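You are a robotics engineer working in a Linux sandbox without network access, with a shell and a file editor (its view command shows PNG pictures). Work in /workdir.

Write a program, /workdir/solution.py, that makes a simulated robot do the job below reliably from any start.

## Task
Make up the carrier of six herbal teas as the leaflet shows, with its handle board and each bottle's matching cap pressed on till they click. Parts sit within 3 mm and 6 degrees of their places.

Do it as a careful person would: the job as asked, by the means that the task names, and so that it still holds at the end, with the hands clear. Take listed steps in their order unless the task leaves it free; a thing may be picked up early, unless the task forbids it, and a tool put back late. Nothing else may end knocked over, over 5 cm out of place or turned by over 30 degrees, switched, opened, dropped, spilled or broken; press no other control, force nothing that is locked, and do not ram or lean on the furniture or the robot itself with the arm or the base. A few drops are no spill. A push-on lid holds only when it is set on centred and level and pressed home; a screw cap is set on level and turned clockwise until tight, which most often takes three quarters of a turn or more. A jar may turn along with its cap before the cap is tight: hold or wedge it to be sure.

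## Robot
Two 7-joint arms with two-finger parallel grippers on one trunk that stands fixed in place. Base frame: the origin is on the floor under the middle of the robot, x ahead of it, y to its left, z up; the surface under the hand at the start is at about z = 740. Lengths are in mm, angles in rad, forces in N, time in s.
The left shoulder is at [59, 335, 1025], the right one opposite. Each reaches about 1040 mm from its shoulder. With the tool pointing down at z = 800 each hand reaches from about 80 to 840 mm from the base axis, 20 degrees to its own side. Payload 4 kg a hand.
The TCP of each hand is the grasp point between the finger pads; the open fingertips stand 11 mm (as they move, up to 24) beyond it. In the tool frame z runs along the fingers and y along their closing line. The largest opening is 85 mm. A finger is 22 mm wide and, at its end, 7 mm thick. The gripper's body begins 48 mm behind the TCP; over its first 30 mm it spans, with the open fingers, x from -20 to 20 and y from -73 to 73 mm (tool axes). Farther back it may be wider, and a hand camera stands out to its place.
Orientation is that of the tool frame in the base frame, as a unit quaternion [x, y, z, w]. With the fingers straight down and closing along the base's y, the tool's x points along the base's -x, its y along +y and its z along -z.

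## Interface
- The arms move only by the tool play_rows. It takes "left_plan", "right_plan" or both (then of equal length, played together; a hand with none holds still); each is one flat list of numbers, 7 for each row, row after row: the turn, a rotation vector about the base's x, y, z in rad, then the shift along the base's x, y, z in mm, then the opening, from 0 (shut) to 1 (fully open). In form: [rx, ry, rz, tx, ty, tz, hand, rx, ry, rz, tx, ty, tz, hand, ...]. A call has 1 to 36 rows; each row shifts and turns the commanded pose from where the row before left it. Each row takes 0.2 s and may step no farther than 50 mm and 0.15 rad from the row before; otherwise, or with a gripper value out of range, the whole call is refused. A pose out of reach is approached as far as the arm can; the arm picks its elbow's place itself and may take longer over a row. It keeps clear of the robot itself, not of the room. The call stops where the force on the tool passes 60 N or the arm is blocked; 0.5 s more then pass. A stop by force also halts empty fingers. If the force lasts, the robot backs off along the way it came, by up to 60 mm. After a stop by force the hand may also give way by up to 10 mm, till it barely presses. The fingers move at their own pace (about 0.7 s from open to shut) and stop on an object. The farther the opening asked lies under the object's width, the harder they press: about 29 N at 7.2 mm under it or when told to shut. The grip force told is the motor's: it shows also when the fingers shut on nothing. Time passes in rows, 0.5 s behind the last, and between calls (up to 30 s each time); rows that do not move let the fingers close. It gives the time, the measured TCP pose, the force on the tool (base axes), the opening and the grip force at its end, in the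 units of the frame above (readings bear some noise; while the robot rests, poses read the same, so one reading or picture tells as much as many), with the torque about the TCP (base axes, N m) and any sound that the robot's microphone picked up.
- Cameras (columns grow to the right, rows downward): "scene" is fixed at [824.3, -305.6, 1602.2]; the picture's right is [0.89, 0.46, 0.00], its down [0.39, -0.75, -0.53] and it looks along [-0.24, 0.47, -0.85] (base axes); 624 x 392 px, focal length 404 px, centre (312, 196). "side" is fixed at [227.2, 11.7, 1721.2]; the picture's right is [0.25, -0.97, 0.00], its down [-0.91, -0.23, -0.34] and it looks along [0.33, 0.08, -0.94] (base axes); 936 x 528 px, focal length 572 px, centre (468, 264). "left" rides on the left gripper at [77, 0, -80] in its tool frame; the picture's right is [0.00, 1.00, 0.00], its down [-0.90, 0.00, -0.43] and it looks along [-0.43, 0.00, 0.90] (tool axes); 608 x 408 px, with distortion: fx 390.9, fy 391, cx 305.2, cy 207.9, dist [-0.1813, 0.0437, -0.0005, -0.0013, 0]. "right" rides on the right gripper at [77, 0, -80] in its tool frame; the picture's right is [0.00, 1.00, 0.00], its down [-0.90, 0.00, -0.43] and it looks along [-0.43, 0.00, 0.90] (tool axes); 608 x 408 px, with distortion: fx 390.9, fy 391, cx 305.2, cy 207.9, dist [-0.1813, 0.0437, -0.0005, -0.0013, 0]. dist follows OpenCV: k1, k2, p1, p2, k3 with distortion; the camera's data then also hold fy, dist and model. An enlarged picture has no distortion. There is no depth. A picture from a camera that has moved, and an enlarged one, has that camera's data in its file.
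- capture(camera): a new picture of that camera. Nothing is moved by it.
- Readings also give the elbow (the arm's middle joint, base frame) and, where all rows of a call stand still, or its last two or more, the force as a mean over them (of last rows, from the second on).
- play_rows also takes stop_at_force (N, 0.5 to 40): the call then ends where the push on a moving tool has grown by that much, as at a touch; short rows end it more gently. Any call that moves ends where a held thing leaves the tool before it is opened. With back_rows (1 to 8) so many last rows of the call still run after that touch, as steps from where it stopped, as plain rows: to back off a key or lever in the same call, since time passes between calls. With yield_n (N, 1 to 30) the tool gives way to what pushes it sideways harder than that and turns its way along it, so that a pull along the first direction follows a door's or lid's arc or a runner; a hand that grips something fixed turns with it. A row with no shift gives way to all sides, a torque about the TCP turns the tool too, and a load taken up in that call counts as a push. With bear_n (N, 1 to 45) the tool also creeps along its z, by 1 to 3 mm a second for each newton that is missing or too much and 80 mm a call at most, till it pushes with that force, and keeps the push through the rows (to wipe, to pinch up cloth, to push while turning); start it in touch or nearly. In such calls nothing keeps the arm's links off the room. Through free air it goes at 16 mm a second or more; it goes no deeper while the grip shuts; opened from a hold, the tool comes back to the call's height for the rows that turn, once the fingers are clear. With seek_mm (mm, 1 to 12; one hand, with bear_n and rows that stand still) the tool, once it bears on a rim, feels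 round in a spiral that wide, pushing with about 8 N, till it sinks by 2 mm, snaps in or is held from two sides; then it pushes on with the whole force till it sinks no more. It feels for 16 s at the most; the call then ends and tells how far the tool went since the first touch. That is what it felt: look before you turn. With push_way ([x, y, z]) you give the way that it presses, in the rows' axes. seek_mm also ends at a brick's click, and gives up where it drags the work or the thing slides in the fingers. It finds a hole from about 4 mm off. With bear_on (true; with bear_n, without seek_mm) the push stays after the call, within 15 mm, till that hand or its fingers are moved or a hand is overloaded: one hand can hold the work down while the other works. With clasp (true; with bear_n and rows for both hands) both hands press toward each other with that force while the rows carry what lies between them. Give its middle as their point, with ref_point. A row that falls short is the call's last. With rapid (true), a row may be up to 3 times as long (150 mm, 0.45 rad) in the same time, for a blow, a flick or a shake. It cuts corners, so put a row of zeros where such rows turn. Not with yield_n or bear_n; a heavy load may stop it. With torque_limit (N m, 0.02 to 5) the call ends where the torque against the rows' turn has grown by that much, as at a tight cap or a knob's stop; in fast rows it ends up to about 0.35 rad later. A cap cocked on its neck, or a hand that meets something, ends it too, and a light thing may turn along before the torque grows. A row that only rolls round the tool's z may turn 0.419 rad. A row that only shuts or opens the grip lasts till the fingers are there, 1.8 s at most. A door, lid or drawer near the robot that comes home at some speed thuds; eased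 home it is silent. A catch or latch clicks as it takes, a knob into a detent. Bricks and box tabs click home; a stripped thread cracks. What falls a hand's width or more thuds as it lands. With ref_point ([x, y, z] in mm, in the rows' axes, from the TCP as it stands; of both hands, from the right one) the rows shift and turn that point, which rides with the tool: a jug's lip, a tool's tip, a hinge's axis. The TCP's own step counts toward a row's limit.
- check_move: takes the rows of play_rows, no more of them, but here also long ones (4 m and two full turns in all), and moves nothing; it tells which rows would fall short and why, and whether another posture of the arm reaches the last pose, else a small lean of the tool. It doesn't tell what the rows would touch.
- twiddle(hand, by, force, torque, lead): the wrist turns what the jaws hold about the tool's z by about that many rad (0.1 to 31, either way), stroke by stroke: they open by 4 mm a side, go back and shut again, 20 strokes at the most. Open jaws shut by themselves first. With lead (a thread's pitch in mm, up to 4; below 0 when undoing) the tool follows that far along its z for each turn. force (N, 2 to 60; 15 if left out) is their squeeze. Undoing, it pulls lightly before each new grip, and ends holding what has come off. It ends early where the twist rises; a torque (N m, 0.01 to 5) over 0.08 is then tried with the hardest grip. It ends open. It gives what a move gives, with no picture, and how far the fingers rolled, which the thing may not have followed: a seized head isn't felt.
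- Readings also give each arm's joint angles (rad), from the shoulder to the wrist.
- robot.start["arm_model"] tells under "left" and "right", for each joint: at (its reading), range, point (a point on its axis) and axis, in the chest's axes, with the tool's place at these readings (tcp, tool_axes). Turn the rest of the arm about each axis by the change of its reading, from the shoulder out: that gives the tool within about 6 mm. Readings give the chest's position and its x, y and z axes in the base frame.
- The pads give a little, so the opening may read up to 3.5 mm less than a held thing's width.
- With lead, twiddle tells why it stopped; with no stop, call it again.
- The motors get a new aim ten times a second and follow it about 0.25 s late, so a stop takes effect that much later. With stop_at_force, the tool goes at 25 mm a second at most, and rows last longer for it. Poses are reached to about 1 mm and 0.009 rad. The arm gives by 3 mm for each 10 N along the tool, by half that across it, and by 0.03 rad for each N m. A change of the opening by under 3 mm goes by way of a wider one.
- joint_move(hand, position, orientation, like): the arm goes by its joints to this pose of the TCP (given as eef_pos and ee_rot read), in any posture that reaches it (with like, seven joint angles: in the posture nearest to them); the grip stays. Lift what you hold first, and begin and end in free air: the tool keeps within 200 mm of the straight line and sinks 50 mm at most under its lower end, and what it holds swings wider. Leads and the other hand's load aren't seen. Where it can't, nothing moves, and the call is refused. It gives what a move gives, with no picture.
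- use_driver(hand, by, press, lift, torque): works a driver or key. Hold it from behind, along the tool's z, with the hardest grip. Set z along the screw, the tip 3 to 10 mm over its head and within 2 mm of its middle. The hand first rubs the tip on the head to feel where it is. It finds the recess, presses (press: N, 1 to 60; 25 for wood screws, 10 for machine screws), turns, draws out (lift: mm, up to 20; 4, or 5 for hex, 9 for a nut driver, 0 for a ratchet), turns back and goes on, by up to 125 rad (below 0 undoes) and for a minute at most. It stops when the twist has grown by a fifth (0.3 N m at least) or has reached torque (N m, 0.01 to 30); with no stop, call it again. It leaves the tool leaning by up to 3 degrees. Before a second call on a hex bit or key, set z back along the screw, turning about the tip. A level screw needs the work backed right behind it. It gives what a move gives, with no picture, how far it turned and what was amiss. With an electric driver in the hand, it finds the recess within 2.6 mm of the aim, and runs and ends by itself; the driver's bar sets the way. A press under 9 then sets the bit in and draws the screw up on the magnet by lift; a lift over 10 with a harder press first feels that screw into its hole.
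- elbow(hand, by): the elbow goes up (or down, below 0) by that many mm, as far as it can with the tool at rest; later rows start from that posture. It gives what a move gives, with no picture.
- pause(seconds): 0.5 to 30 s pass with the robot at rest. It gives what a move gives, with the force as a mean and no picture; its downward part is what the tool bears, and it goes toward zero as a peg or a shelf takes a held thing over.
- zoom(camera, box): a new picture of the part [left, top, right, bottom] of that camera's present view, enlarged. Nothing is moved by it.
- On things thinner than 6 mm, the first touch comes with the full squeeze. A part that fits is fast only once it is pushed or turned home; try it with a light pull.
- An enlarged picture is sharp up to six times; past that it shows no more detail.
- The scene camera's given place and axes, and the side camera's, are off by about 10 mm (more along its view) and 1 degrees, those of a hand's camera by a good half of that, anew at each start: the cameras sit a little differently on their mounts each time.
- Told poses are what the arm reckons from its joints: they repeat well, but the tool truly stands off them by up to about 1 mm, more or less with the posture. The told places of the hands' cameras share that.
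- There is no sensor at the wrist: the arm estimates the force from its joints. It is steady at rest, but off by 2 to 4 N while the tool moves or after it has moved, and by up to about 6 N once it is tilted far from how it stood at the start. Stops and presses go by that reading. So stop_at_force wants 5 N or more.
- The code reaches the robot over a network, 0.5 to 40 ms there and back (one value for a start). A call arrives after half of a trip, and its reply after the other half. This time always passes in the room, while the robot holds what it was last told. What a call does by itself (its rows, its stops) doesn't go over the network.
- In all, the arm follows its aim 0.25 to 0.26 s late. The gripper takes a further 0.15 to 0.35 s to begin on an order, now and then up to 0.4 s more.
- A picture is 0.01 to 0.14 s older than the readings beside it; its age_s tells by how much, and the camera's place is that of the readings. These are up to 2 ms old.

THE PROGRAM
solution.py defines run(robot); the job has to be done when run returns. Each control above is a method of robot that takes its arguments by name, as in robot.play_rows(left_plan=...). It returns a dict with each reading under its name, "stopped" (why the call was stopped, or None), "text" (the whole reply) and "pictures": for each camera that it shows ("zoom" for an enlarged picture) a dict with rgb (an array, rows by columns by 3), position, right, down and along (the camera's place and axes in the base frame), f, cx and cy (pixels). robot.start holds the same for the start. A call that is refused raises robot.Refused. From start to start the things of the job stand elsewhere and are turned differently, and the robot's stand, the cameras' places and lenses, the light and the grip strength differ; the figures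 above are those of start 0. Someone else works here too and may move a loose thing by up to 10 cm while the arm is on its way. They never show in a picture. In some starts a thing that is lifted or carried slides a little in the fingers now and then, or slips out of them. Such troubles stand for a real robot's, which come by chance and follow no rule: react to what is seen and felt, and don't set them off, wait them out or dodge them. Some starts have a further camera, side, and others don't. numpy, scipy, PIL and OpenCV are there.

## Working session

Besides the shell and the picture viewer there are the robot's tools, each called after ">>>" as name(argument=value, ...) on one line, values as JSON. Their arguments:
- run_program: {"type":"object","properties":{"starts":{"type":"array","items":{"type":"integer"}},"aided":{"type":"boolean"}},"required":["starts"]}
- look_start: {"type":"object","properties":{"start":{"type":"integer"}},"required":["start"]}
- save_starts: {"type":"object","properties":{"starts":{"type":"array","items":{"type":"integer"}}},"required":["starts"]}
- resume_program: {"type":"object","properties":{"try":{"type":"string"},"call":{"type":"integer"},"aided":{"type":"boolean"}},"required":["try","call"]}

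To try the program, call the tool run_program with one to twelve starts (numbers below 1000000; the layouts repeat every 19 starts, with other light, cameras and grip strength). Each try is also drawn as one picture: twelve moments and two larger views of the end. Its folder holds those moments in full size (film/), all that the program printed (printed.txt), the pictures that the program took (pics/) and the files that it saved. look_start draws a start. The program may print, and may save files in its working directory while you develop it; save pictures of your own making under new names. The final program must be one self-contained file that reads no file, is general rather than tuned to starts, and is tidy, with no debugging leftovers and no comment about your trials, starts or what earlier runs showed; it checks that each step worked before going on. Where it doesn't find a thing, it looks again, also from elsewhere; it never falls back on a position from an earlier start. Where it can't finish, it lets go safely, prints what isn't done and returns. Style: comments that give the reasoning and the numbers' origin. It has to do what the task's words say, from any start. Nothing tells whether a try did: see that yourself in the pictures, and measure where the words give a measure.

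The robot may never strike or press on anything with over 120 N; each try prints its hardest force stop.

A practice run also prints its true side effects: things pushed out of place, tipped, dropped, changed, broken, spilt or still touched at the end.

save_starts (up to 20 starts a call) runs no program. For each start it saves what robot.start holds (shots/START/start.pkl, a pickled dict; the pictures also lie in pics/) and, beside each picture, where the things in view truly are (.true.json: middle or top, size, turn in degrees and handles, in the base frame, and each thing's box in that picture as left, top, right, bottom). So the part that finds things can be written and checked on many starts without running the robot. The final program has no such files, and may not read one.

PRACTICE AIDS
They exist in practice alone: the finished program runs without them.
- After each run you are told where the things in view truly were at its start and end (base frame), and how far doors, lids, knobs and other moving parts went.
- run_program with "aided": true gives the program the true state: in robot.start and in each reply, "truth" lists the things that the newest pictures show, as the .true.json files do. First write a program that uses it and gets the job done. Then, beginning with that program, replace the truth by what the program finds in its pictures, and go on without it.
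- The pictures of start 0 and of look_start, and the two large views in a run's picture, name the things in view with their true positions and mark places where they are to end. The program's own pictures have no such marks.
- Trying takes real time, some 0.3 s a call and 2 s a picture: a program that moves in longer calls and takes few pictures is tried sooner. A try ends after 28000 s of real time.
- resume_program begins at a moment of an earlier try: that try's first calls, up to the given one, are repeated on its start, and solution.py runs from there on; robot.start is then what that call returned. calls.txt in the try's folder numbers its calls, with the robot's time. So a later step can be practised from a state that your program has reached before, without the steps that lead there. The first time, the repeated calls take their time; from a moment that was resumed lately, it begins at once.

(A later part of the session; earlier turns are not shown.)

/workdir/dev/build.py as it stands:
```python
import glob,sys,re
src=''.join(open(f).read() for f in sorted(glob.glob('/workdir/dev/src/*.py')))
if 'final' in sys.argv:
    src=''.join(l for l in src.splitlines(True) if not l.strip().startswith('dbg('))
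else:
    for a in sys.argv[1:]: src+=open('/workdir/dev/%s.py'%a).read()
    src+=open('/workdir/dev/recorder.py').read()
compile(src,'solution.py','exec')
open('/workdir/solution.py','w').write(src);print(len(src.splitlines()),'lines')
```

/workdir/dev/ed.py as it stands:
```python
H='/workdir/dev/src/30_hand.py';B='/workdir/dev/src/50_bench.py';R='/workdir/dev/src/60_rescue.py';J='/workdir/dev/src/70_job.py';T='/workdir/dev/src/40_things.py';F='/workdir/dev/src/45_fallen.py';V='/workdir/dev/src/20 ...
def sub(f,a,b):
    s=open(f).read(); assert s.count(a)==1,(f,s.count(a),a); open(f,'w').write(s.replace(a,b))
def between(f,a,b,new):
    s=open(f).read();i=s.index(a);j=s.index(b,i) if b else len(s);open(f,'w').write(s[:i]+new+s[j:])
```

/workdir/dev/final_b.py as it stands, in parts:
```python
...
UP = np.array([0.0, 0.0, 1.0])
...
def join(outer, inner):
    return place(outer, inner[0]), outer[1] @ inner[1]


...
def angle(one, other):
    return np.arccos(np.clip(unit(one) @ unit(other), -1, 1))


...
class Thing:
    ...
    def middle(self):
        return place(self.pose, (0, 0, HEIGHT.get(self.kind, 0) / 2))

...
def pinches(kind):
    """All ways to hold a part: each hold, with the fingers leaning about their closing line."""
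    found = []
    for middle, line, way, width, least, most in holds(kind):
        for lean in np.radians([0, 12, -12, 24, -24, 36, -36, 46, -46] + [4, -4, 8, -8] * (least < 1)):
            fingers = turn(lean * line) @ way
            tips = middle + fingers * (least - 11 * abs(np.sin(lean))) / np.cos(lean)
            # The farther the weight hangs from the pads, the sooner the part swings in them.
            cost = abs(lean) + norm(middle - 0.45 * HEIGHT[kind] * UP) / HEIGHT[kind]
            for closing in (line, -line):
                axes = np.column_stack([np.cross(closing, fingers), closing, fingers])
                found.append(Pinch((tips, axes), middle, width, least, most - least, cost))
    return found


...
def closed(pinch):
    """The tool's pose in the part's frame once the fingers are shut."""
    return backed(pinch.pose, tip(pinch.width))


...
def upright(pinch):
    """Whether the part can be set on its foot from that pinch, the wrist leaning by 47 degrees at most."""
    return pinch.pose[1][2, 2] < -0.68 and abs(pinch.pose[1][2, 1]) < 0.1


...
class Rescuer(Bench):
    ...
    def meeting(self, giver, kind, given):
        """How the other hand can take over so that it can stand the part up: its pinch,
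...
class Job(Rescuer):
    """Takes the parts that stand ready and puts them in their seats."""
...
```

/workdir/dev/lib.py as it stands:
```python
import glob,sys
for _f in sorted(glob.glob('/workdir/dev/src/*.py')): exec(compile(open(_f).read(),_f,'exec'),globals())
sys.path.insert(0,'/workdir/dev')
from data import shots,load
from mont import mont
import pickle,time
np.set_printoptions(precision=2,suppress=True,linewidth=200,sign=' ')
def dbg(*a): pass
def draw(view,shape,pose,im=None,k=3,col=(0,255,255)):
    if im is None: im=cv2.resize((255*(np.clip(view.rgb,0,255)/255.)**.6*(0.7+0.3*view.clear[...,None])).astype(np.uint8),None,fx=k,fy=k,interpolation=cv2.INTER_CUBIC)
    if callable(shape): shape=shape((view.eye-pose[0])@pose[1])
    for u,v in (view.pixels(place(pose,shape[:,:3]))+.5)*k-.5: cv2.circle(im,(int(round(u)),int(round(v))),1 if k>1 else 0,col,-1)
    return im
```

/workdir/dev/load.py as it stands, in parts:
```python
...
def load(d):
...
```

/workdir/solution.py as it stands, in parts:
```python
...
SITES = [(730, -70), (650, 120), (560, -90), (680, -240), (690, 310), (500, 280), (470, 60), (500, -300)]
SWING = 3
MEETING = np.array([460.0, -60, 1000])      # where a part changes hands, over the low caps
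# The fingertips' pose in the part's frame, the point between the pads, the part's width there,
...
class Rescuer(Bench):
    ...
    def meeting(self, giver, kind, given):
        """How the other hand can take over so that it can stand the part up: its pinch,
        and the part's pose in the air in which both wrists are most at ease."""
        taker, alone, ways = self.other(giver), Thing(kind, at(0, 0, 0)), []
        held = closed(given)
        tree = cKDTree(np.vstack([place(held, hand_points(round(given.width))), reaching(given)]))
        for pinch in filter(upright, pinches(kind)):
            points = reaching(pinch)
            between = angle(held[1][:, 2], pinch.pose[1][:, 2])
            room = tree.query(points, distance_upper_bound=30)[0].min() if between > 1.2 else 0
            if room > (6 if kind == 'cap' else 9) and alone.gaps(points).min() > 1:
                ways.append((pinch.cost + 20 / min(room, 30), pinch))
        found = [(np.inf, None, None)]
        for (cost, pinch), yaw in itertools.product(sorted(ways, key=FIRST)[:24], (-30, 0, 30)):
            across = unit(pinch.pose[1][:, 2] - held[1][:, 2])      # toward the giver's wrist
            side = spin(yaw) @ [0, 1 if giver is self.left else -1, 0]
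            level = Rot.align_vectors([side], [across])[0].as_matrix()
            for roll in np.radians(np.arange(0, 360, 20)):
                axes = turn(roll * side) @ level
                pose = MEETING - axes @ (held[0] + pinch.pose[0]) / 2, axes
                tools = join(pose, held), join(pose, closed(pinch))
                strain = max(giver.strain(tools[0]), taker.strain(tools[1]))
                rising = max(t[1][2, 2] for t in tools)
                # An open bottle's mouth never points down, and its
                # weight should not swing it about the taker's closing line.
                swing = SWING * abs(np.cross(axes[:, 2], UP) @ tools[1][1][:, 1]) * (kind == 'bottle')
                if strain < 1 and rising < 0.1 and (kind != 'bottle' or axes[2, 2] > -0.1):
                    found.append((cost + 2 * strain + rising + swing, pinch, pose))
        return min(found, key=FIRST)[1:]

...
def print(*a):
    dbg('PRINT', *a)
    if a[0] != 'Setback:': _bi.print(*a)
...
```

```bash
cd /workdir/dev && cat > e3.py <<'E'
from ed import *
sub(R,"SWING = 3\n","")
sub(R,"swing = SWING * abs(","swing = 3 * abs(")
sub(R,"""        for lean in np.radians([0, 12, -12, 24, -24, 36, -36, 46, -46] + [4, -4, 8, -8] * (least < 1)):
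""","""        # Pads that lean far would meet the end of a bottle's neck beside its axis, and squeeze it out.
        far = [] if kind == 'bottle' and way[2] < 0 else [36, -36, 46, -46]
        for lean in np.radians([0, 12, -12, 24, -24] + far + [4, -4, 8, -8] * (least < 1)):
""")
E
python e3.py && cat > t_meet.py <<'E'
from lib import *
class Fake:
    class Refused(Exception): pass
    def __init__(s,start): s.start=start
job=Job(Fake(pickle.load(open('/workdir/shots/13/start.pkl','rb'))))
rng=np.random.default_rng(0)
for kind in ('bottle','cap','divider','handle'):
    P=[p for p in pinches(kind) if not upright(p)];t0=time.time();ok=[]
    for k in rng.choice(len(P),14):
        g=[job.left,job.right][k%2];pinch,pose=job.meeting(g,kind,P[k])
        ok.append('-' if pinch is None else '%.2f'%abs(np.cross(pose[1][:,2],UP)@join(pose,closed(pinch))[1][:,1]))
    print(kind,len(pinches(kind)),ok,'%.1fs each'%((time.time()-t0)/14))
print(sorted({round(np.degrees(angle(p.pose[1][:,2],-UP))) for p in pinches('bottle') if p.middle[2]==118}))
E
python t_meet.py; cd .. && python dev/build.py final && cp solution.py dev/final_c.py && rm -rf dev/src_034 && cp -r dev/src dev/src_034 && awk 'length>110' solution.py | wc -l && grep -cE "dbg|SWING" solution.py; diff dev/final_b.py solution.py
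```

```text
bottle 2280 ['0.07', '0.01', '0.07', '0.00', '0.05', '0.01', '0.02', '0.07', '0.04', '0.07', '0.03', '0.07', '0.07', '0.04'] 1.0s each
cap 744 ['0.67', '0.69', '0.67', '0.70', '0.69', '0.70', '0.23', '0.70', '0.69', '0.17', '0.74', '0.71', '0.71', '0.79'] 0.6s each
divider 972 ['0.23', '0.51', '0.64', '0.98', '0.84', '0.12', '0.70', '0.23', '0.70', '0.84', '0.04', '0.00', '0.98', '0.80'] 0.6s each
handle 1250 ['0.63', '0.93', '0.92', '0.66', '0.81', '0.55', '0.93', '0.98', '0.70', '0.68', '0.80', '0.12', '0.23', '0.37'] 1.0s each
[0, 12, 24]
2240 lines
0
0
509a510
>                 self.read(self.robot.pause(seconds=0.5))    # stopped at speed, the arm overshoots
787a789,793
> def caps_of(things):
>     """The caps among these things: from one height, a cap looks just like a bottle's mouth."""
>     return [hull for t in things if t.kind == 'cap' for hull in t.hulls()]
> 
> 
1109a1116,1118
>         for bottle in find_bottles([view.without(caps_of(known)) for view in views], views[0].eye, 170, 0.7):
>             if bottle.colour == colour and all(t.gaps(raised(bottle.pose, 6)[0]) > 0 for t in known):
>                 return bottle, 1.0
1323c1332
<             found = find_bottles(views, (600, 150), (300, 340))
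---
>             found = find_bottles(views, (600, 115), (300, 375))
1392c1401,1403
<         for lean in np.radians([0, 12, -12, 24, -24, 36, -36, 46, -46] + [4, -4, 8, -8] * (least < 1)):
---
>         # Pads that lean far would meet the end of a bottle's neck beside its axis, and squeeze it out.
>         far = [] if kind == 'bottle' and way[2] < 0 else [36, -36, 46, -46]
>         for lean in np.radians([0, 12, -12, 24, -24] + far + [4, -4, 8, -8] * (least < 1)):
1443c1454
<         self.vain = 0       # searches of the whole worktop that found nothing
---
>         self.vain = 0       # searches of the whole worktop in a row that found nothing
1473c1484
<                 cloud = np.vstack(clouds)
---
>                 self.vain, cloud = 0, np.vstack(clouds)
1519c1530
<         for (cost, pinch), yaw in itertools.product(sorted(ways, key=FIRST)[:12], (-30, 0, 30)):
---
>         for (cost, pinch), yaw in itertools.product(sorted(ways, key=FIRST)[:24], (-30, 0, 30)):
1529c1540,1542
<                 # An open bottle's mouth never points down.
---
>                 # An open bottle's mouth never points down, and its
>                 # weight should not swing it about the taker's closing line.
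>                 swing = 3 * abs(np.cross(axes[:, 2], UP) @ tools[1][1][:, 1]) * (kind == 'bottle')
1531c1544
<                     found.append((cost + 2 * strain + rising, pinch, pose))
---
>                     found.append((cost + 2 * strain + rising + swing, pinch, pose))
1566,1568c1579,1581
<     def review(self, hand):
<         """Looks with both cameras how the load really sits: it may have swung about the
<         closing line, which the holder's alone can't tell. Gives that swing in rad."""
---
>     def review(self, hand, *helpers):
>         """Looks how the load really sits, and gives its swing about the closing line in rad.
>         For a board, which the holder's camera sees edge-on, the other hand's must help."""
1570c1583
<         views = own, self.other(hand).look().without(hand.fingers(own.tool))
---
>         views = [own] + [helper.look().without(hand.fingers(own.tool)) for helper in helpers]
1582c1595
<             start = nudge(views[1], edges, None, start, lattice((8, 2), 0, (8, 2), 0, (0.06, 0.03), 0))
---
>             start = nudge(views[-1], edges, None, start, lattice((8, 2), 0, (8, 2), 0, (0.06, 0.03), 0))
1605c1618
<             if self.review(giver) < 0.15 or last:
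---
>             if self.review(giver, taker) < 0.15 or last:
1661a1675,1679
>         if hand.width == WIDTH['bottle']:
>             # Once tilted, a bottle held by its neck hangs askew by as much as the pads' friction allows.
>             for pose in itertools.islice(self.spots(hand), 1):
>                 self.travel(hand, hand.within_reach(raised(hand.carrying(pose), 30)), above=True)
>                 self.review(hand)
1824,1826c1842
<         # From one height a cap looks just like a bottle's mouth, so the known caps are left out.
<         caps = [hull for t in self.loose if t.kind == 'cap' for hull in t.hulls()]
<         for bottle in find_bottles([views[0].without(caps)], thing.pose[0], 140, 0.75):
---
>         for bottle in find_bottles([views[0].without(caps_of(self.loose))], thing.pose[0], 140, 0.75):
2034c2050
<                 self.review(hand)
---
>                 self.review(hand, self.other(hand))
```

>>> run_program(starts=[127,128,129,130,131,132,133,134,135,136,137,140])

```text
start 127: the program ran to its end; ended at 856 s after 540 calls; force stops 0; side effects: none; picture: runs/034_start127/film.png
truly, at the start (base frame, mm): wooden bottle carrier middle [681.0, 136.0, 771.0], turned -97.0 degrees; short divider middle [749.0, -35.0, 777.0], turned 0.0 degrees; short divider middle [749.0, -75.0, 777.0], turned 0.0 degrees; yellow tea bottle middle [458.0, 267.0, 802.0], turned -19.0 degrees; yellow tea bottle middle [712.0, 389.0, 802.0], turned 50.0 degrees; red tea bottle middle [716.0, 293.0, 802.0], turned 40.0 degrees; red tea bottle middle [607.0, 401.0, 802.0], turned -1.0 degrees; green tea bottle middle [545.0, 180.0, 802.0], turned -28.0 degrees; green tea bottle middle [538.0, 293.0, 802.0], turned -7.0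 degrees; handle board middle [749.0, -115.0, 829.0], turned 0.0 degrees; yellow bottle cap middle [544.0, 84.0, 747.0], turned 98.0 degrees; yellow bottle cap middle [406.0, -144.0, 747.0], turned 78.0 degrees; red bottle cap middle [426.0, -28.0, 747.0], turned 112.0 degrees; red bottle cap middle [523.0, -58.0, 747.0], turned 57.0 degrees; green bottle cap middle [509.0, -121.0, 747.0], turned 85.0 degrees; green bottle cap middle [637.0, -35.0, 747.0], turned 102.0 degrees
truly, at the end (base frame, mm): wooden bottle carrier middle [681.0, 135.0, 771.0], turned -97.0 degrees; short divider middle [685.0, 165.0, 781.0], turned -7.0 degrees; short divider middle [677.0, 106.0, 781.0], turned -7.0 degrees; yellow tea bottle middle [717.0, 191.0, 810.0], turned -13.0 degrees; yellow tea bottle middle [658.0, 198.0, 810.0], turned 43.0 degrees; red tea bottle middle [711.0, 132.0, 810.0], turned -117.0 degrees; red tea bottle middle [650.0, 138.0, 810.0], turned -30.0 degrees; green tea bottle middle [644.0, 79.0, 810.0], turned -27.0 degrees; green tea bottle middle [703.0, 72.0, 810.0], turned -17.0 degrees; handle board middle [681.0, 135.0, 833.0], turned 83.0 degrees; yellow bottle cap middle [658.0, 198.0, 868.0], turned 69.0 degrees; yellow bottle cap middle [717.0, 191.0, 868.0], turned 79.0 degrees; red bottle cap middle [711.0, 132.0, 868.0], turned 105.0 degrees; red bottle cap middle [650.0, 138.0, 868.0], turned 14.0 degrees; green bottle cap middle [703.0, 72.0, 868.0], turned 78.0 degrees; green bottle cap middle [644.0, 79.0, 868.0], turned 88.0 degrees
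Setback: the yellow bottle has slipped out
Setback: the yellow bottle has slipped out
Setback: the red bottle has slipped out
Setback: the red bottle has slipped out
Done

start 128: the program ran to its end; ended at 508 s after 329 calls; force stops 0; side effects: none; picture: runs/034_start128/film.png
truly, at the start (base frame, mm): wooden bottle carrier middle [685.0, 113.0, 771.0], turned -87.0 degrees; short divider middle [749.0, -35.0, 777.0], turned 0.0 degrees; short divider middle [749.0, -75.0, 777.0], turned 0.0 degrees; yellow tea bottle middle [412.0, 182.0, 802.0], turned -24.0 degrees; yellow tea bottle middle [718.0, 412.0, 802.0], turned 33.0 degrees; red tea bottle middle [710.0, 326.0, 802.0], turned 34.0 degrees; red tea bottle middle [618.0, 388.0, 802.0], turned 6.0 degrees; green tea bottle middle [543.0, 168.0, 802.0], turned 34.0 degrees; green tea bottle middle [517.0, 298.0, 802.0], turned -6.0 degrees; handle board middle [749.0, -115.0, 829.0], turned 0.0 degrees; yellow bottle cap middle [571.0, 76.0, 747.0], turned 57.0 degrees; yellow bottle cap middle [416.0, -120.0, 747.0], turned 63.0 degrees; red bottle cap middle [414.0, -39.0, 747.0], turned 68.0 degrees; red bottle cap middle [501.0, -80.0, 747.0], turned 65.0 degrees; green bottle cap middle [637.0, -187.0, 747.0], turned 108.0 degrees; green bottle cap middle [636.0, -68.0, 747.0], turned 70.0 degrees
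truly, at the end (base frame, mm): wooden bottle carrier middle [685.0, 113.0, 771.0], turned -87.0 degrees; short divider middle [684.0, 142.0, 781.0], turned 3.0 degrees; short divider middle [687.0, 83.0, 781.0], turned 3.0 degrees; yellow tea bottle middle [710.0, 173.0, 810.0], turned -13.0 degrees; yellow tea bottle middle [650.0, 171.0, 810.0], turned -9.0 degrees; red tea bottle middle [656.0, 111.0, 810.0], turned 37.0 degrees; red tea bottle middle [715.0, 114.0, 810.0], turned 9.0 degrees; green tea bottle middle [719.0, 55.0, 810.0], turned 30.0 degrees; green tea bottle middle [659.0, 51.0, 810.0], turned -3.0 degrees; handle board middle [685.0, 113.0, 833.0], turned 93.0 degrees; yellow bottle cap middle [650.0, 171.0, 868.0], turned 60.0 degrees; yellow bottle cap middle [710.0, 173.0, 868.0], turned 67.0 degrees; red bottle cap middle [656.0, 111.0, 868.0], turned 80.0 degrees; red bottle cap middle [715.0, 114.0, 868.0], turned 68.0 degrees; green bottle cap middle [659.0, 51.0, 868.0], turned 119.0 degrees; green bottle cap middle [719.0, 55.0, 868.0], turned 43.0 degrees
Done

start 129: the program ran to its end; ended at 546 s after 350 calls; force stops 0; side effects: none; picture: runs/034_start129/film.png
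truly, at the start (base frame, mm): wooden bottle carrier middle [673.0, 135.0, 771.0], turned -95.0 degrees; short divider middle [749.0, -35.0, 777.0], turned 0.0 degrees; short divider middle [749.0, -75.0, 777.0], turned 0.0 degrees; yellow tea bottle middle [540.0, 230.0, 802.0], turned -65.0 degrees; yellow tea bottle middle [759.0, 389.0, 802.0], turned 42.0 degrees; red tea bottle middle [726.0, 303.0, 802.0], turned 6.0 degrees; red tea bottle middle [628.0, 373.0, 802.0], turned 21.0 degrees; green tea bottle middle [649.0, 280.0, 802.0], turned 8.0 degrees; green tea bottle middle [486.0, 387.0, 802.0], turned -5.0 degrees; handle board middle [749.0, -115.0, 829.0], turned 0.0 degrees; yellow bottle cap middle [540.0, 35.0, 747.0], turned 86.0 degrees; yellow bottle cap middle [439.0, -125.0, 747.0], turned 102.0 degrees; red bottle cap middle [402.0, 3.0, 747.0], turned 65.0 degrees; red bottle cap middle [557.0, -30.0, 747.0], turned 107.0 degrees; green bottle cap middle [527.0, -158.0, 747.0], turned 81.0 degrees; green bottle cap middle [592.0, -106.0, 747.0], turned 83.0 degrees
truly, at the end (base frame, mm): wooden bottle carrier middle [673.0, 135.0, 771.0], turned -95.0 degrees; short divider middle [677.0, 164.0, 781.0], turned -6.0 degrees; short divider middle [670.0, 105.0, 781.0], turned -6.0 degrees; yellow tea bottle middle [709.0, 191.0, 810.0], turned -62.0 degrees; yellow tea bottle middle [650.0, 198.0, 810.0], turned 37.0 degrees; red tea bottle middle [644.0, 137.0, 810.0], turned 1.0 degrees; red tea bottle middle [703.0, 131.0, 810.0], turned 15.0 degrees; green tea bottle middle [638.0, 78.0, 810.0], turned 3.0 degrees; green tea bottle middle [698.0, 73.0, 810.0], turned -11.0 degrees; handle board middle [673.0, 135.0, 833.0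], turned 85.0 degrees; yellow bottle cap middle [650.0, 198.0, 868.0], turned 134.0 degrees; yellow bottle cap middle [709.0, 191.0, 868.0], turned 105.0 degrees; red bottle cap middle [703.0, 131.0, 868.0], turned 59.0 degrees; red bottle cap middle [644.0, 137.0, 868.0], turned 109.0 degrees; green bottle cap middle [638.0, 78.0, 868.0], turned 83.0 degrees; green bottle cap middle [698.0, 73.0, 868.0], turned 77.0 degrees
Setback: the yellow cap has been moved
Done

start 130: the program ran to its end; ended at 882 s after 548 calls; force stops 0; side effects: none; picture: runs/034_start130/film.png
truly, at the start (base frame, mm): wooden bottle carrier middle [616.0, 119.0, 771.0], turned -84.0 degrees; short divider middle [749.0, -35.0, 777.0], turned 0.0 degrees; short divider middle [749.0, -75.0, 777.0], turned 0.0 degrees; yellow tea bottle middle [538.0, 296.0, 802.0], turned -17.0 degrees; yellow tea bottle middle [737.0, 383.0, 802.0], turned 26.0 degrees; red tea bottle middle [788.0, 241.0, 802.0], turned 10.0 degrees; red tea bottle middle [630.0, 386.0, 802.0], turned 6.0 degrees; green tea bottle middle [673.0, 293.0, 802.0], turned -3.0 degrees; green tea bottle middle [510.0, 385.0, 802.0], turned 11.0 degrees; handle board middle [749.0, -115.0, 829.0], turned 0.0 degrees; yellow bottle cap middle [482.0, 47.0, 747.0], turned 112.0 degrees; yellow bottle cap middle [475.0, -178.0, 747.0], turned 74.0 degrees; red bottle cap middle [385.0, -15.0, 747.0], turned 74.0 degrees; red bottle cap middle [520.0, -92.0, 747.0], turned 99.0 degrees; green bottle cap middle [707.0, -163.0, 747.0], turned 101.0 degrees; green bottle cap middle [482.0, -25.0, 747.0], turned 79.0 degrees
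truly, at the end (base frame, mm): wooden bottle carrier middle [616.0, 119.0, 771.0], turned -84.0 degrees; short divider middle [613.0, 149.0, 781.0], turned 6.0 degrees; short divider middle [619.0, 89.0, 781.0], turned 6.0 degrees; yellow tea bottle middle [642.0, 182.0, 810.0], turned -3.0 degrees; yellow tea bottle middle [580.0, 175.0, 810.0], turned 60.0 degrees; red tea bottle middle [646.0, 122.0, 810.0], turned 16.0 degrees; red tea bottle middle [586.0, 115.0, 810.0], turned 12.0 degrees; green tea bottle middle [652.0, 64.0, 810.0], turned -1.0 degrees; green tea bottle middle [593.0, 56.0, 810.0], turned 16.0 degrees; handle board middle [616.0, 119.0, 833.0], turned 96.0 degrees; yellow bottle cap middle [580.0, 175.0, 868.0], turned 155.0 degrees; yellow bottle cap middle [642.0, 182.0, 868.0], turned 81.0 degrees; red bottle cap middle [646.0, 122.0, 868.0], turned 81.0 degrees; red bottle cap middle [586.0, 115.0, 868.0], turned 128.0 degrees; green bottle cap middle [593.0, 56.0, 868.0], turned -170.0 degrees; green bottle cap middle [652.0, 64.0, 868.0], turned 84.0 degrees
Setback: the divider has slipped out
Setback: the yellow bottle has slipped out
Setback: no yellow bottle stands ready
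Done

start 131: the program ran to its end; ended at 544 s after 352 calls; force stops 0; side effects: none; picture: runs/034_start131/film.png
truly, at the start (base frame, mm): wooden bottle carrier middle [614.0, 106.0, 771.0], turned -87.0 degrees; short divider middle [749.0, -35.0, 777.0], turned 0.0 degrees; short divider middle [749.0, -75.0, 777.0], turned 0.0 degrees; yellow tea bottle middle [468.0, 211.0, 802.0], turned -65.0 degrees; yellow tea bottle middle [745.0, 387.0, 802.0], turned 32.0 degrees; red tea bottle middle [735.0, 292.0, 802.0], turned 47.0 degrees; red tea bottle middle [656.0, 405.0, 802.0], turned 9.0 degrees; green tea bottle middle [624.0, 316.0, 802.0], turned -9.0 degrees; green tea bottle middle [400.0, 323.0, 802.0], turned -27.0 degrees; handle board middle [749.0, -115.0, 829.0], turned 0.0 degrees; yellow bottle cap middle [482.0, 79.0, 747.0], turned 81.0 degrees; yellow bottle cap middle [508.0, -203.0, 747.0], turned 67.0 degrees; red bottle cap middle [396.0, -48.0, 747.0], turned 103.0 degrees; red bottle cap middle [466.0, 10.0, 747.0], turned 68.0 degrees; green bottle cap middle [478.0, -114.0, 747.0], turned 122.0 degrees; green bottle cap middle [594.0, -72.0, 747.0], turned 94.0 degrees
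truly, at the end (base frame, mm): wooden bottle carrier middle [614.0, 106.0, 771.0], turned -87.0 degrees; short divider middle [612.0, 135.0, 781.0], turned 3.0 degrees; short divider middle [615.0, 75.0, 781.0], turned 3.0 degrees; yellow tea bottle middle [641.0, 167.0, 810.0], turned -54.0 degrees; yellow tea bottle middle [581.0, 164.0, 810.0], turned 35.0 degrees; red tea bottle middle [643.0, 106.0, 810.0], turned 50.0 degrees; red tea bottle middle [582.0, 104.0, 810.0], turned -25.0 degrees; green tea bottle middle [586.0, 43.0, 810.0], turned -6.0 degrees; green tea bottle middle [647.0, 47.0, 810.0], turned -24.0 degrees; handle board middle [614.0, 106.0, 833.0], turned 93.0 degrees; yellow bottle cap middle [581.0, 164.0, 868.0], turned 39.0 degrees; yellow bottle cap middle [641.0, 167.0, 868.0], turned 78.0 degrees; red bottle cap middle [582.0, 104.0, 868.0], turned 114.0 degrees; red bottle cap middle [643.0, 106.0, 868.0], turned 72.0 degrees; green bottle cap middle [647.0, 47.0, 868.0], turned 125.0 degrees; green bottle cap middle [586.0, 43.0, 868.0], turned 76.0 degrees
Setback: the yellow cap has been moved
Done

start 132: the program ran to its end; ended at 541 s after 359 calls; force stops 0; side effects: none; picture: runs/034_start132/film.png
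truly, at the start (base frame, mm): wooden bottle carrier middle [654.0, 122.0, 771.0], turned -100.0 degrees; short divider middle [749.0, -35.0, 777.0], turned 0.0 degrees; short divider middle [749.0, -75.0, 777.0], turned 0.0 degrees; yellow tea bottle middle [507.0, 275.0, 802.0], turned -3.0 degrees; yellow tea bottle middle [712.0, 384.0, 802.0], turned 65.0 degrees; red tea bottle middle [719.0, 295.0, 802.0], turned 18.0 degrees; red tea bottle middle [616.0, 382.0, 802.0], turned 24.0 degrees; green tea bottle middle [618.0, 296.0, 802.0], turned 11.0 degrees; green tea bottle middle [467.0, 389.0, 802.0], turned 13.0 degrees; handle board middle [749.0, -115.0, 829.0], turned 0.0 degrees; yellow bottle cap middle [481.0, 82.0, 747.0], turned 62.0 degrees; yellow bottle cap middle [413.0, -49.0, 747.0], turned 89.0 degrees; red bottle cap middle [505.0, -135.0, 747.0], turned 90.0 degrees; red bottle cap middle [577.0, -21.0, 747.0], turned 84.0 degrees; green bottle cap middle [658.0, -191.0, 747.0], turned 104.0 degrees; green bottle cap middle [513.0, -56.0, 747.0], turned 124.0 degrees
truly, at the end (base frame, mm): wooden bottle carrier middle [653.0, 121.0, 771.0], turned -101.0 degrees; short divider middle [659.0, 151.0, 781.0], turned -11.0 degrees; short divider middle [648.0, 91.0, 781.0], turned -11.0 degrees; yellow tea bottle middle [693.0, 174.0, 810.0], turned -6.0 degrees; yellow tea bottle middle [635.0, 185.0, 810.0], turned 54.0 degrees; red tea bottle middle [682.0, 115.0, 810.0], turned 8.0 degrees; red tea bottle middle [624.0, 126.0, 810.0], turned 13.0 degrees; green tea bottle middle [611.0, 68.0, 810.0], turned 8.0 degrees; green tea bottle middle [672.0, 56.0, 810.0], turned 4.0 degrees; handle board middle [653.0, 121.0, 833.0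], turned 79.0 degrees; yellow bottle cap middle [635.0, 185.0, 868.0], turned 60.0 degrees; yellow bottle cap middle [693.0, 174.0, 868.0], turned 87.0 degrees; red bottle cap middle [682.0, 115.0, 868.0], turned 79.0 degrees; red bottle cap middle [624.0, 126.0, 868.0], turned 51.0 degrees; green bottle cap middle [611.0, 68.0, 868.0], turned 131.0 degrees; green bottle cap middle [672.0, 56.0, 868.0], turned 114.0 degrees
Done

start 133: the program ran to its end; ended at 537 s after 350 calls; force stops 0; side effects: none; picture: runs/034_start133/film.png
truly, at the start (base frame, mm): wooden bottle carrier middle [632.0, 126.0, 771.0], turned -95.0 degrees; short divider middle [749.0, -35.0, 777.0], turned 0.0 degrees; short divider middle [749.0, -75.0, 777.0], turned 0.0 degrees; yellow tea bottle middle [445.0, 190.0, 802.0], turned -4.0 degrees; yellow tea bottle middle [739.0, 405.0, 802.0], turned 34.0 degrees; red tea bottle middle [720.0, 289.0, 802.0], turned 9.0 degrees; red tea bottle middle [521.0, 288.0, 802.0], turned 50.0 degrees; green tea bottle middle [630.0, 303.0, 802.0], turned -11.0 degrees; green tea bottle middle [506.0, 373.0, 802.0], turned 14.0 degrees; handle board middle [749.0, -115.0, 829.0], turned 0.0 degrees; yellow bottle cap middle [575.0, -34.0, 747.0], turned 62.0 degrees; yellow bottle cap middle [444.0, -34.0, 747.0], turned 71.0 degrees; red bottle cap middle [503.0, -118.0, 747.0], turned 108.0 degrees; red bottle cap middle [514.0, -30.0, 747.0], turned 90.0 degrees; green bottle cap middle [626.0, -198.0, 747.0], turned 119.0 degrees; green bottle cap middle [599.0, -121.0, 747.0], turned 93.0 degrees
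truly, at the end (base frame, mm): wooden bottle carrier middle [632.0, 126.0, 771.0], turned -95.0 degrees; short divider middle [635.0, 156.0, 781.0], turned -5.0 degrees; short divider middle [629.0, 96.0, 781.0], turned -5.0 degrees; yellow tea bottle middle [667.0, 183.0, 810.0], turned -1.0 degrees; yellow tea bottle middle [607.0, 188.0, 810.0], turned -16.0 degrees; red tea bottle middle [602.0, 129.0, 810.0], turned 4.0 degrees; red tea bottle middle [662.0, 123.0, 810.0], turned 44.0 degrees; green tea bottle middle [597.0, 70.0, 810.0], turned -16.0 degrees; green tea bottle middle [656.0, 65.0, 810.0], turned 8.0 degrees; handle board middle [632.0, 126.0, 833.0], turned 85.0 degrees; yellow bottle cap middle [607.0, 188.0, 868.0], turned 16.0 degrees; yellow bottle cap middle [667.0, 183.0, 868.0], turned 75.0 degrees; red bottle cap middle [662.0, 123.0, 868.0], turned 102.0 degrees; red bottle cap middle [602.0, 129.0, 868.0], turned 93.0 degrees; green bottle cap middle [597.0, 70.0, 868.0], turned 122.0 degrees; green bottle cap middle [656.0, 65.0, 868.0], turned 87.0 degrees
Setback: the yellow cap has been moved
Done

start 134: the program ran to its end; ended at 575 s after 376 calls; force stops 0; side effects: none; picture: runs/034_start134/film.png
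truly, at the start (base frame, mm): wooden bottle carrier middle [700.0, 107.0, 771.0], turned -82.0 degrees; short divider middle [749.0, -35.0, 777.0], turned 0.0 degrees; short divider middle [749.0, -75.0, 777.0], turned 0.0 degrees; yellow tea bottle middle [548.0, 186.0, 802.0], turned -64.0 degrees; yellow tea bottle middle [721.0, 387.0, 802.0], turned 47.0 degrees; red tea bottle middle [752.0, 296.0, 802.0], turned 30.0 degrees; red tea bottle middle [617.0, 420.0, 802.0], turned 1.0 degrees; green tea bottle middle [664.0, 280.0, 802.0], turned 4.0 degrees; green tea bottle middle [461.0, 271.0, 802.0], turned -7.0 degrees; handle board middle [749.0, -115.0, 829.0], turned 0.0 degrees; yellow bottle cap middle [577.0, 47.0, 747.0], turned 78.0 degrees; yellow bottle cap middle [503.0, -189.0, 747.0], turned 97.0 degrees; red bottle cap middle [526.0, -113.0, 747.0], turned 79.0 degrees; red bottle cap middle [404.0, 82.0, 747.0], turned 116.0 degrees; green bottle cap middle [667.0, -163.0, 747.0], turned 61.0 degrees; green bottle cap middle [492.0, -13.0, 747.0], turned 80.0 degrees
truly, at the end (base frame, mm): wooden bottle carrier middle [700.0, 107.0, 771.0], turned -82.0 degrees; short divider middle [696.0, 137.0, 781.0], turned 8.0 degrees; short divider middle [704.0, 78.0, 781.0], turned 8.0 degrees; yellow tea bottle middle [663.0, 163.0, 810.0], turned -57.0 degrees; yellow tea bottle middle [722.0, 170.0, 810.0], turned 62.0 degrees; red tea bottle middle [731.0, 111.0, 810.0], turned 37.0 degrees; red tea bottle middle [670.0, 101.0, 810.0], turned -23.0 degrees; green tea bottle middle [678.0, 44.0, 810.0], turned 12.0 degrees; green tea bottle middle [738.0, 52.0, 810.0], turned -7.0 degrees; handle board middle [700.0, 107.0, 833.0],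 turned -82.0 degrees; yellow bottle cap middle [663.0, 163.0, 868.0], turned 105.0 degrees; yellow bottle cap middle [722.0, 170.0, 868.0], turned 119.0 degrees; red bottle cap middle [731.0, 111.0, 868.0], turned 81.0 degrees; red bottle cap middle [670.0, 101.0, 868.0], turned 122.0 degrees; green bottle cap middle [678.0, 44.0, 868.0], turned 61.0 degrees; green bottle cap middle [738.0, 52.0, 868.0], turned 87.0 degrees
Setback: the red cap has been moved
Done

start 135: the program ran to its end; ended at 534 s after 351 calls; force stops 0; side effects: none; picture: runs/034_start135/film.png
truly, at the start (base frame, mm): wooden bottle carrier middle [650.0, 115.0, 771.0], turned -83.0 degrees; short divider middle [749.0, -35.0, 777.0], turned 0.0 degrees; short divider middle [749.0, -75.0, 777.0], turned 0.0 degrees; yellow tea bottle middle [483.0, 255.0, 802.0], turned -5.0 degrees; yellow tea bottle middle [751.0, 410.0, 802.0], turned 55.0 degrees; red tea bottle middle [721.0, 323.0, 802.0], turned 9.0 degrees; red tea bottle middle [643.0, 386.0, 802.0], turned 6.0 degrees; green tea bottle middle [554.0, 278.0, 802.0], turned -5.0 degrees; green tea bottle middle [476.0, 331.0, 802.0], turned 0.0 degrees; handle board middle [749.0, -115.0, 829.0], turned 0.0 degrees; yellow bottle cap middle [600.0, -34.0, 747.0], turned 95.0 degrees; yellow bottle cap middle [435.0, -178.0, 747.0], turned 66.0 degrees; red bottle cap middle [410.0, -11.0, 747.0], turned 74.0 degrees; red bottle cap middle [505.0, 44.0, 747.0], turned 58.0 degrees; green bottle cap middle [552.0, -186.0, 747.0], turned 98.0 degrees; green bottle cap middle [474.0, -36.0, 747.0], turned 102.0 degrees
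truly, at the end (base frame, mm): wooden bottle carrier middle [650.0, 115.0, 771.0], turned -83.0 degrees; short divider middle [646.0, 145.0, 781.0], turned 8.0 degrees; short divider middle [653.0, 85.0, 781.0], turned 7.0 degrees; yellow tea bottle middle [671.0, 178.0, 810.0], turned 10.0 degrees; yellow tea bottle middle [613.0, 169.0, 810.0], turned 18.0 degrees; red tea bottle middle [620.0, 111.0, 810.0], turned 17.0 degrees; red tea bottle middle [679.0, 120.0, 810.0], turned 14.0 degrees; green tea bottle middle [628.0, 52.0, 810.0], turned 2.0 degrees; green tea bottle middle [687.0, 59.0, 810.0], turned 8.0 degrees; handle board middle [650.0, 115.0, 833.0], turned 97.0 degrees; yellow bottle cap middle [613.0, 169.0, 868.0], turned 98.0 degrees; yellow bottle cap middle [671.0, 178.0, 868.0], turned 74.0 degrees; red bottle cap middle [620.0, 111.0, 868.0], turned 90.0 degrees; red bottle cap middle [679.0, 120.0, 868.0], turned 65.0 degrees; green bottle cap middle [687.0, 59.0, 868.0], turned 106.0 degrees; green bottle cap middle [628.0, 52.0, 868.0], turned 118.0 degrees
Setback: the yellow cap has been moved
Done

start 136: the program ran to its end; ended at 511 s after 332 calls; force stops 0; side effects: none; picture: runs/034_start136/film.png
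truly, at the start (base frame, mm): wooden bottle carrier middle [671.0, 121.0, 771.0], turned -102.0 degrees; short divider middle [749.0, -35.0, 777.0], turned 0.0 degrees; short divider middle [749.0, -75.0, 777.0], turned 0.0 degrees; yellow tea bottle middle [460.0, 211.0, 802.0], turned -3.0 degrees; yellow tea bottle middle [804.0, 372.0, 802.0], turned 43.0 degrees; red tea bottle middle [710.0, 313.0, 802.0], turned 27.0 degrees; red tea bottle middle [609.0, 375.0, 802.0], turned -5.0 degrees; green tea bottle middle [535.0, 173.0, 802.0], turned 19.0 degrees; green tea bottle middle [538.0, 290.0, 802.0], turned 15.0 degrees; handle board middle [749.0, -115.0, 829.0], turned 0.0 degrees; yellow bottle cap middle [467.0, 59.0, 747.0], turned 115.0 degrees; yellow bottle cap middle [436.0, -117.0, 747.0], turned 91.0 degrees; red bottle cap middle [410.0, -50.0, 747.0], turned 52.0 degrees; red bottle cap middle [546.0, -23.0, 747.0], turned 91.0 degrees; green bottle cap middle [514.0, -181.0, 747.0], turned 124.0 degrees; green bottle cap middle [588.0, -136.0, 747.0], turned 92.0 degrees
truly, at the end (base frame, mm): wooden bottle carrier middle [671.0, 121.0, 771.0], turned -102.0 degrees; short divider middle [677.0, 151.0, 781.0], turned -12.0 degrees; short divider middle [665.0, 92.0, 781.0], turned -12.0 degrees; yellow tea bottle middle [713.0, 174.0, 810.0], turned -9.0 degrees; yellow tea bottle middle [653.0, 186.0, 810.0], turned 32.0 degrees; red tea bottle middle [642.0, 127.0, 810.0], turned 15.0 degrees; red tea bottle middle [700.0, 115.0, 810.0], turned -16.0 degrees; green tea bottle middle [630.0, 68.0, 810.0], turned 16.0 degrees; green tea bottle middle [688.0, 56.0, 810.0], turned 4.0 degrees; handle board middle [671.0, 121.0,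 833.0], turned 78.0 degrees; yellow bottle cap middle [713.0, 174.0, 868.0], turned 111.0 degrees; yellow bottle cap middle [653.0, 186.0, 868.0], turned 117.0 degrees; red bottle cap middle [642.0, 127.0, 868.0], turned 47.0 degrees; red bottle cap middle [700.0, 115.0, 868.0], turned 80.0 degrees; green bottle cap middle [688.0, 56.0, 868.0], turned 112.0 degrees; green bottle cap middle [630.0, 68.0, 868.0], turned 88.0 degrees
Done

start 137: the program ran to its end; ended at 773 s after 473 calls; force stops 0; side effects: none; picture: runs/034_start137/film.png
truly, at the start (base frame, mm): wooden bottle carrier middle [631.0, 123.0, 771.0], turned -82.0 degrees; short divider middle [749.0, -35.0, 777.0], turned 0.0 degrees; short divider middle [749.0, -75.0, 777.0], turned 0.0 degrees; yellow tea bottle middle [470.0, 278.0, 802.0], turned -62.0 degrees; yellow tea bottle middle [727.0, 390.0, 802.0], turned 59.0 degrees; red tea bottle middle [703.0, 290.0, 802.0], turned 46.0 degrees; red tea bottle middle [642.0, 429.0, 802.0], turned 17.0 degrees; green tea bottle middle [571.0, 303.0, 802.0], turned 1.0 degrees; green tea bottle middle [450.0, 366.0, 802.0], turned -38.0 degrees; handle board middle [753.0, -115.0, 829.0], turned 0.0 degrees; yellow bottle cap middle [476.0, 48.0, 747.0], turned 77.0 degrees; yellow bottle cap middle [457.0, -190.0, 747.0], turned 105.0 degrees; red bottle cap middle [505.0, -89.0, 747.0], turned 97.0 degrees; red bottle cap middle [574.0, -27.0, 747.0], turned 73.0 degrees; green bottle cap middle [598.0, -167.0, 747.0], turned 81.0 degrees; green bottle cap middle [624.0, -105.0, 747.0], turned 79.0 degrees
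truly, at the end (base frame, mm): wooden bottle carrier middle [631.0, 123.0, 771.0], turned -82.0 degrees; short divider middle [628.0, 153.0, 781.0], turned 8.0 degrees; short divider middle [636.0, 94.0, 781.0], turned 8.0 degrees; yellow tea bottle middle [653.0, 187.0, 810.0], turned -46.0 degrees; yellow tea bottle middle [594.0, 178.0, 810.0], turned 67.0 degrees; red tea bottle middle [662.0, 128.0, 810.0], turned 54.0 degrees; red tea bottle middle [603.0, 120.0, 810.0], turned 55.0 degrees; green tea bottle middle [611.0, 60.0, 810.0], turned 9.0 degrees; green tea bottle middle [670.0, 68.0, 810.0], turned -30.0 degrees; handle board middle [631.0, 123.0, 833.0], turned 98.0 degrees; yellow bottle cap middle [594.0, 178.0, 868.0], turned 77.0 degrees; yellow bottle cap middle [653.0, 187.0, 868.0], turned 113.0 degrees; red bottle cap middle [662.0, 128.0, 868.0], turned 105.0 degrees; red bottle cap middle [603.0, 120.0, 868.0], turned 43.0 degrees; green bottle cap middle [670.0, 68.0, 868.0], turned 58.0 degrees; green bottle cap middle [611.0, 60.0, 868.0], turned 94.0 degrees
Setback: the red bottle has slipped out
Setback: the red bottle has slipped out
Done

start 140: the program ran to its end; ended at 588 s after 380 calls; force stops 0; side effects: none; picture: runs/034_start140/film.png
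truly, at the start (base frame, mm): wooden bottle carrier middle [697.0, 129.0, 771.0], turned -83.0 degrees; short divider middle [749.0, -35.0, 777.0], turned 0.0 degrees; short divider middle [749.0, -75.0, 777.0], turned 0.0 degrees; yellow tea bottle middle [437.0, 212.0, 802.0], turned -59.0 degrees; yellow tea bottle middle [736.0, 391.0, 802.0], turned 37.0 degrees; red tea bottle middle [715.0, 304.0, 802.0], turned 41.0 degrees; red tea bottle middle [628.0, 424.0, 802.0], turned 4.0 degrees; green tea bottle middle [571.0, 285.0, 802.0], turned 15.0 degrees; green tea bottle middle [450.0, 358.0, 802.0], turned 11.0 degrees; handle board middle [749.0, -115.0, 829.0], turned 0.0 degrees; yellow bottle cap middle [495.0, 55.0, 747.0], turned 127.0 degrees; yellow bottle cap middle [479.0, -158.0, 747.0], turned 103.0 degrees; red bottle cap middle [407.0, -6.0, 747.0], turned 113.0 degrees; red bottle cap middle [501.0, -42.0, 747.0], turned 78.0 degrees; green bottle cap middle [591.0, -202.0, 747.0], turned 128.0 degrees; green bottle cap middle [591.0, -96.0, 747.0], turned 55.0 degrees
truly, at the end (base frame, mm): wooden bottle carrier middle [697.0, 129.0, 771.0], turned -83.0 degrees; short divider middle [693.0, 159.0, 781.0], turned 7.0 degrees; short divider middle [701.0, 99.0, 781.0], turned 7.0 degrees; yellow tea bottle middle [719.0, 192.0, 810.0], turned -43.0 degrees; yellow tea bottle middle [658.0, 183.0, 810.0], turned 44.0 degrees; red tea bottle middle [726.0, 133.0, 810.0], turned 49.0 degrees; red tea bottle middle [667.0, 124.0, 810.0], turned -26.0 degrees; green tea bottle middle [674.0, 65.0, 810.0], turned 22.0 degrees; green tea bottle middle [734.0, 73.0, 810.0], turned 10.0 degrees; handle board middle [697.0, 129.0, 833.0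], turned -83.0 degrees; yellow bottle cap middle [658.0, 183.0, 868.0], turned 135.0 degrees; yellow bottle cap middle [719.0, 192.0, 868.0], turned 111.0 degrees; red bottle cap middle [726.0, 133.0, 868.0], turned 121.0 degrees; red bottle cap middle [667.0, 124.0, 868.0], turned 93.0 degrees; green bottle cap middle [674.0, 65.0, 868.0], turned 144.0 degrees; green bottle cap middle [734.0, 73.0, 868.0], turned 62.0 degrees
Setback: the yellow cap has been moved
Done
```

```bash
cd /workdir && cmp solution.py dev/final_c.py && echo same && ls runs/034_start127 && tail -n 15 runs/034_start127/printed.txt && for d in runs/034_start*; do echo "$d: $(tail -n 1 $d/printed.txt)"; done
```

```text
same
calls.txt
film
film.png
pics
printed.txt
solution.py
Setback: the yellow bottle has slipped out
Setback: the yellow bottle has slipped out
Setback: the red bottle has slipped out
Setback: the red bottle has slipped out
Done
runs/034_start127: Done
runs/034_start128: Done
runs/034_start129: Done
runs/034_start130: Done
runs/034_start131: Done
runs/034_start132: Done
runs/034_start133: Done
runs/034_start134: Done
runs/034_start135: Done
runs/034_start136: Done
runs/034_start137: Done
runs/034_start140: Done
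```

View /workdir/runs/034_start127/film.png

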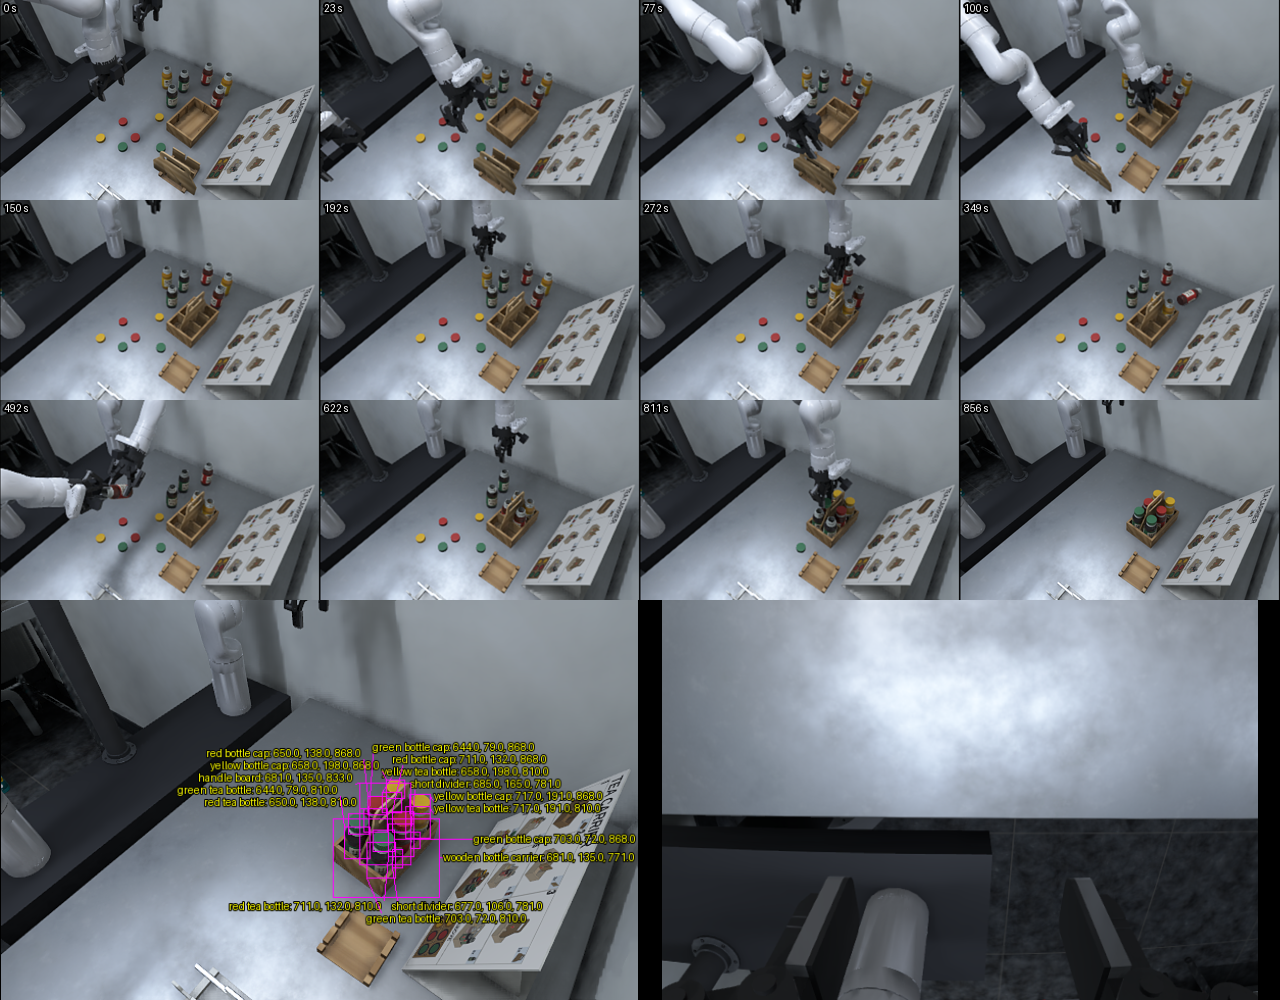

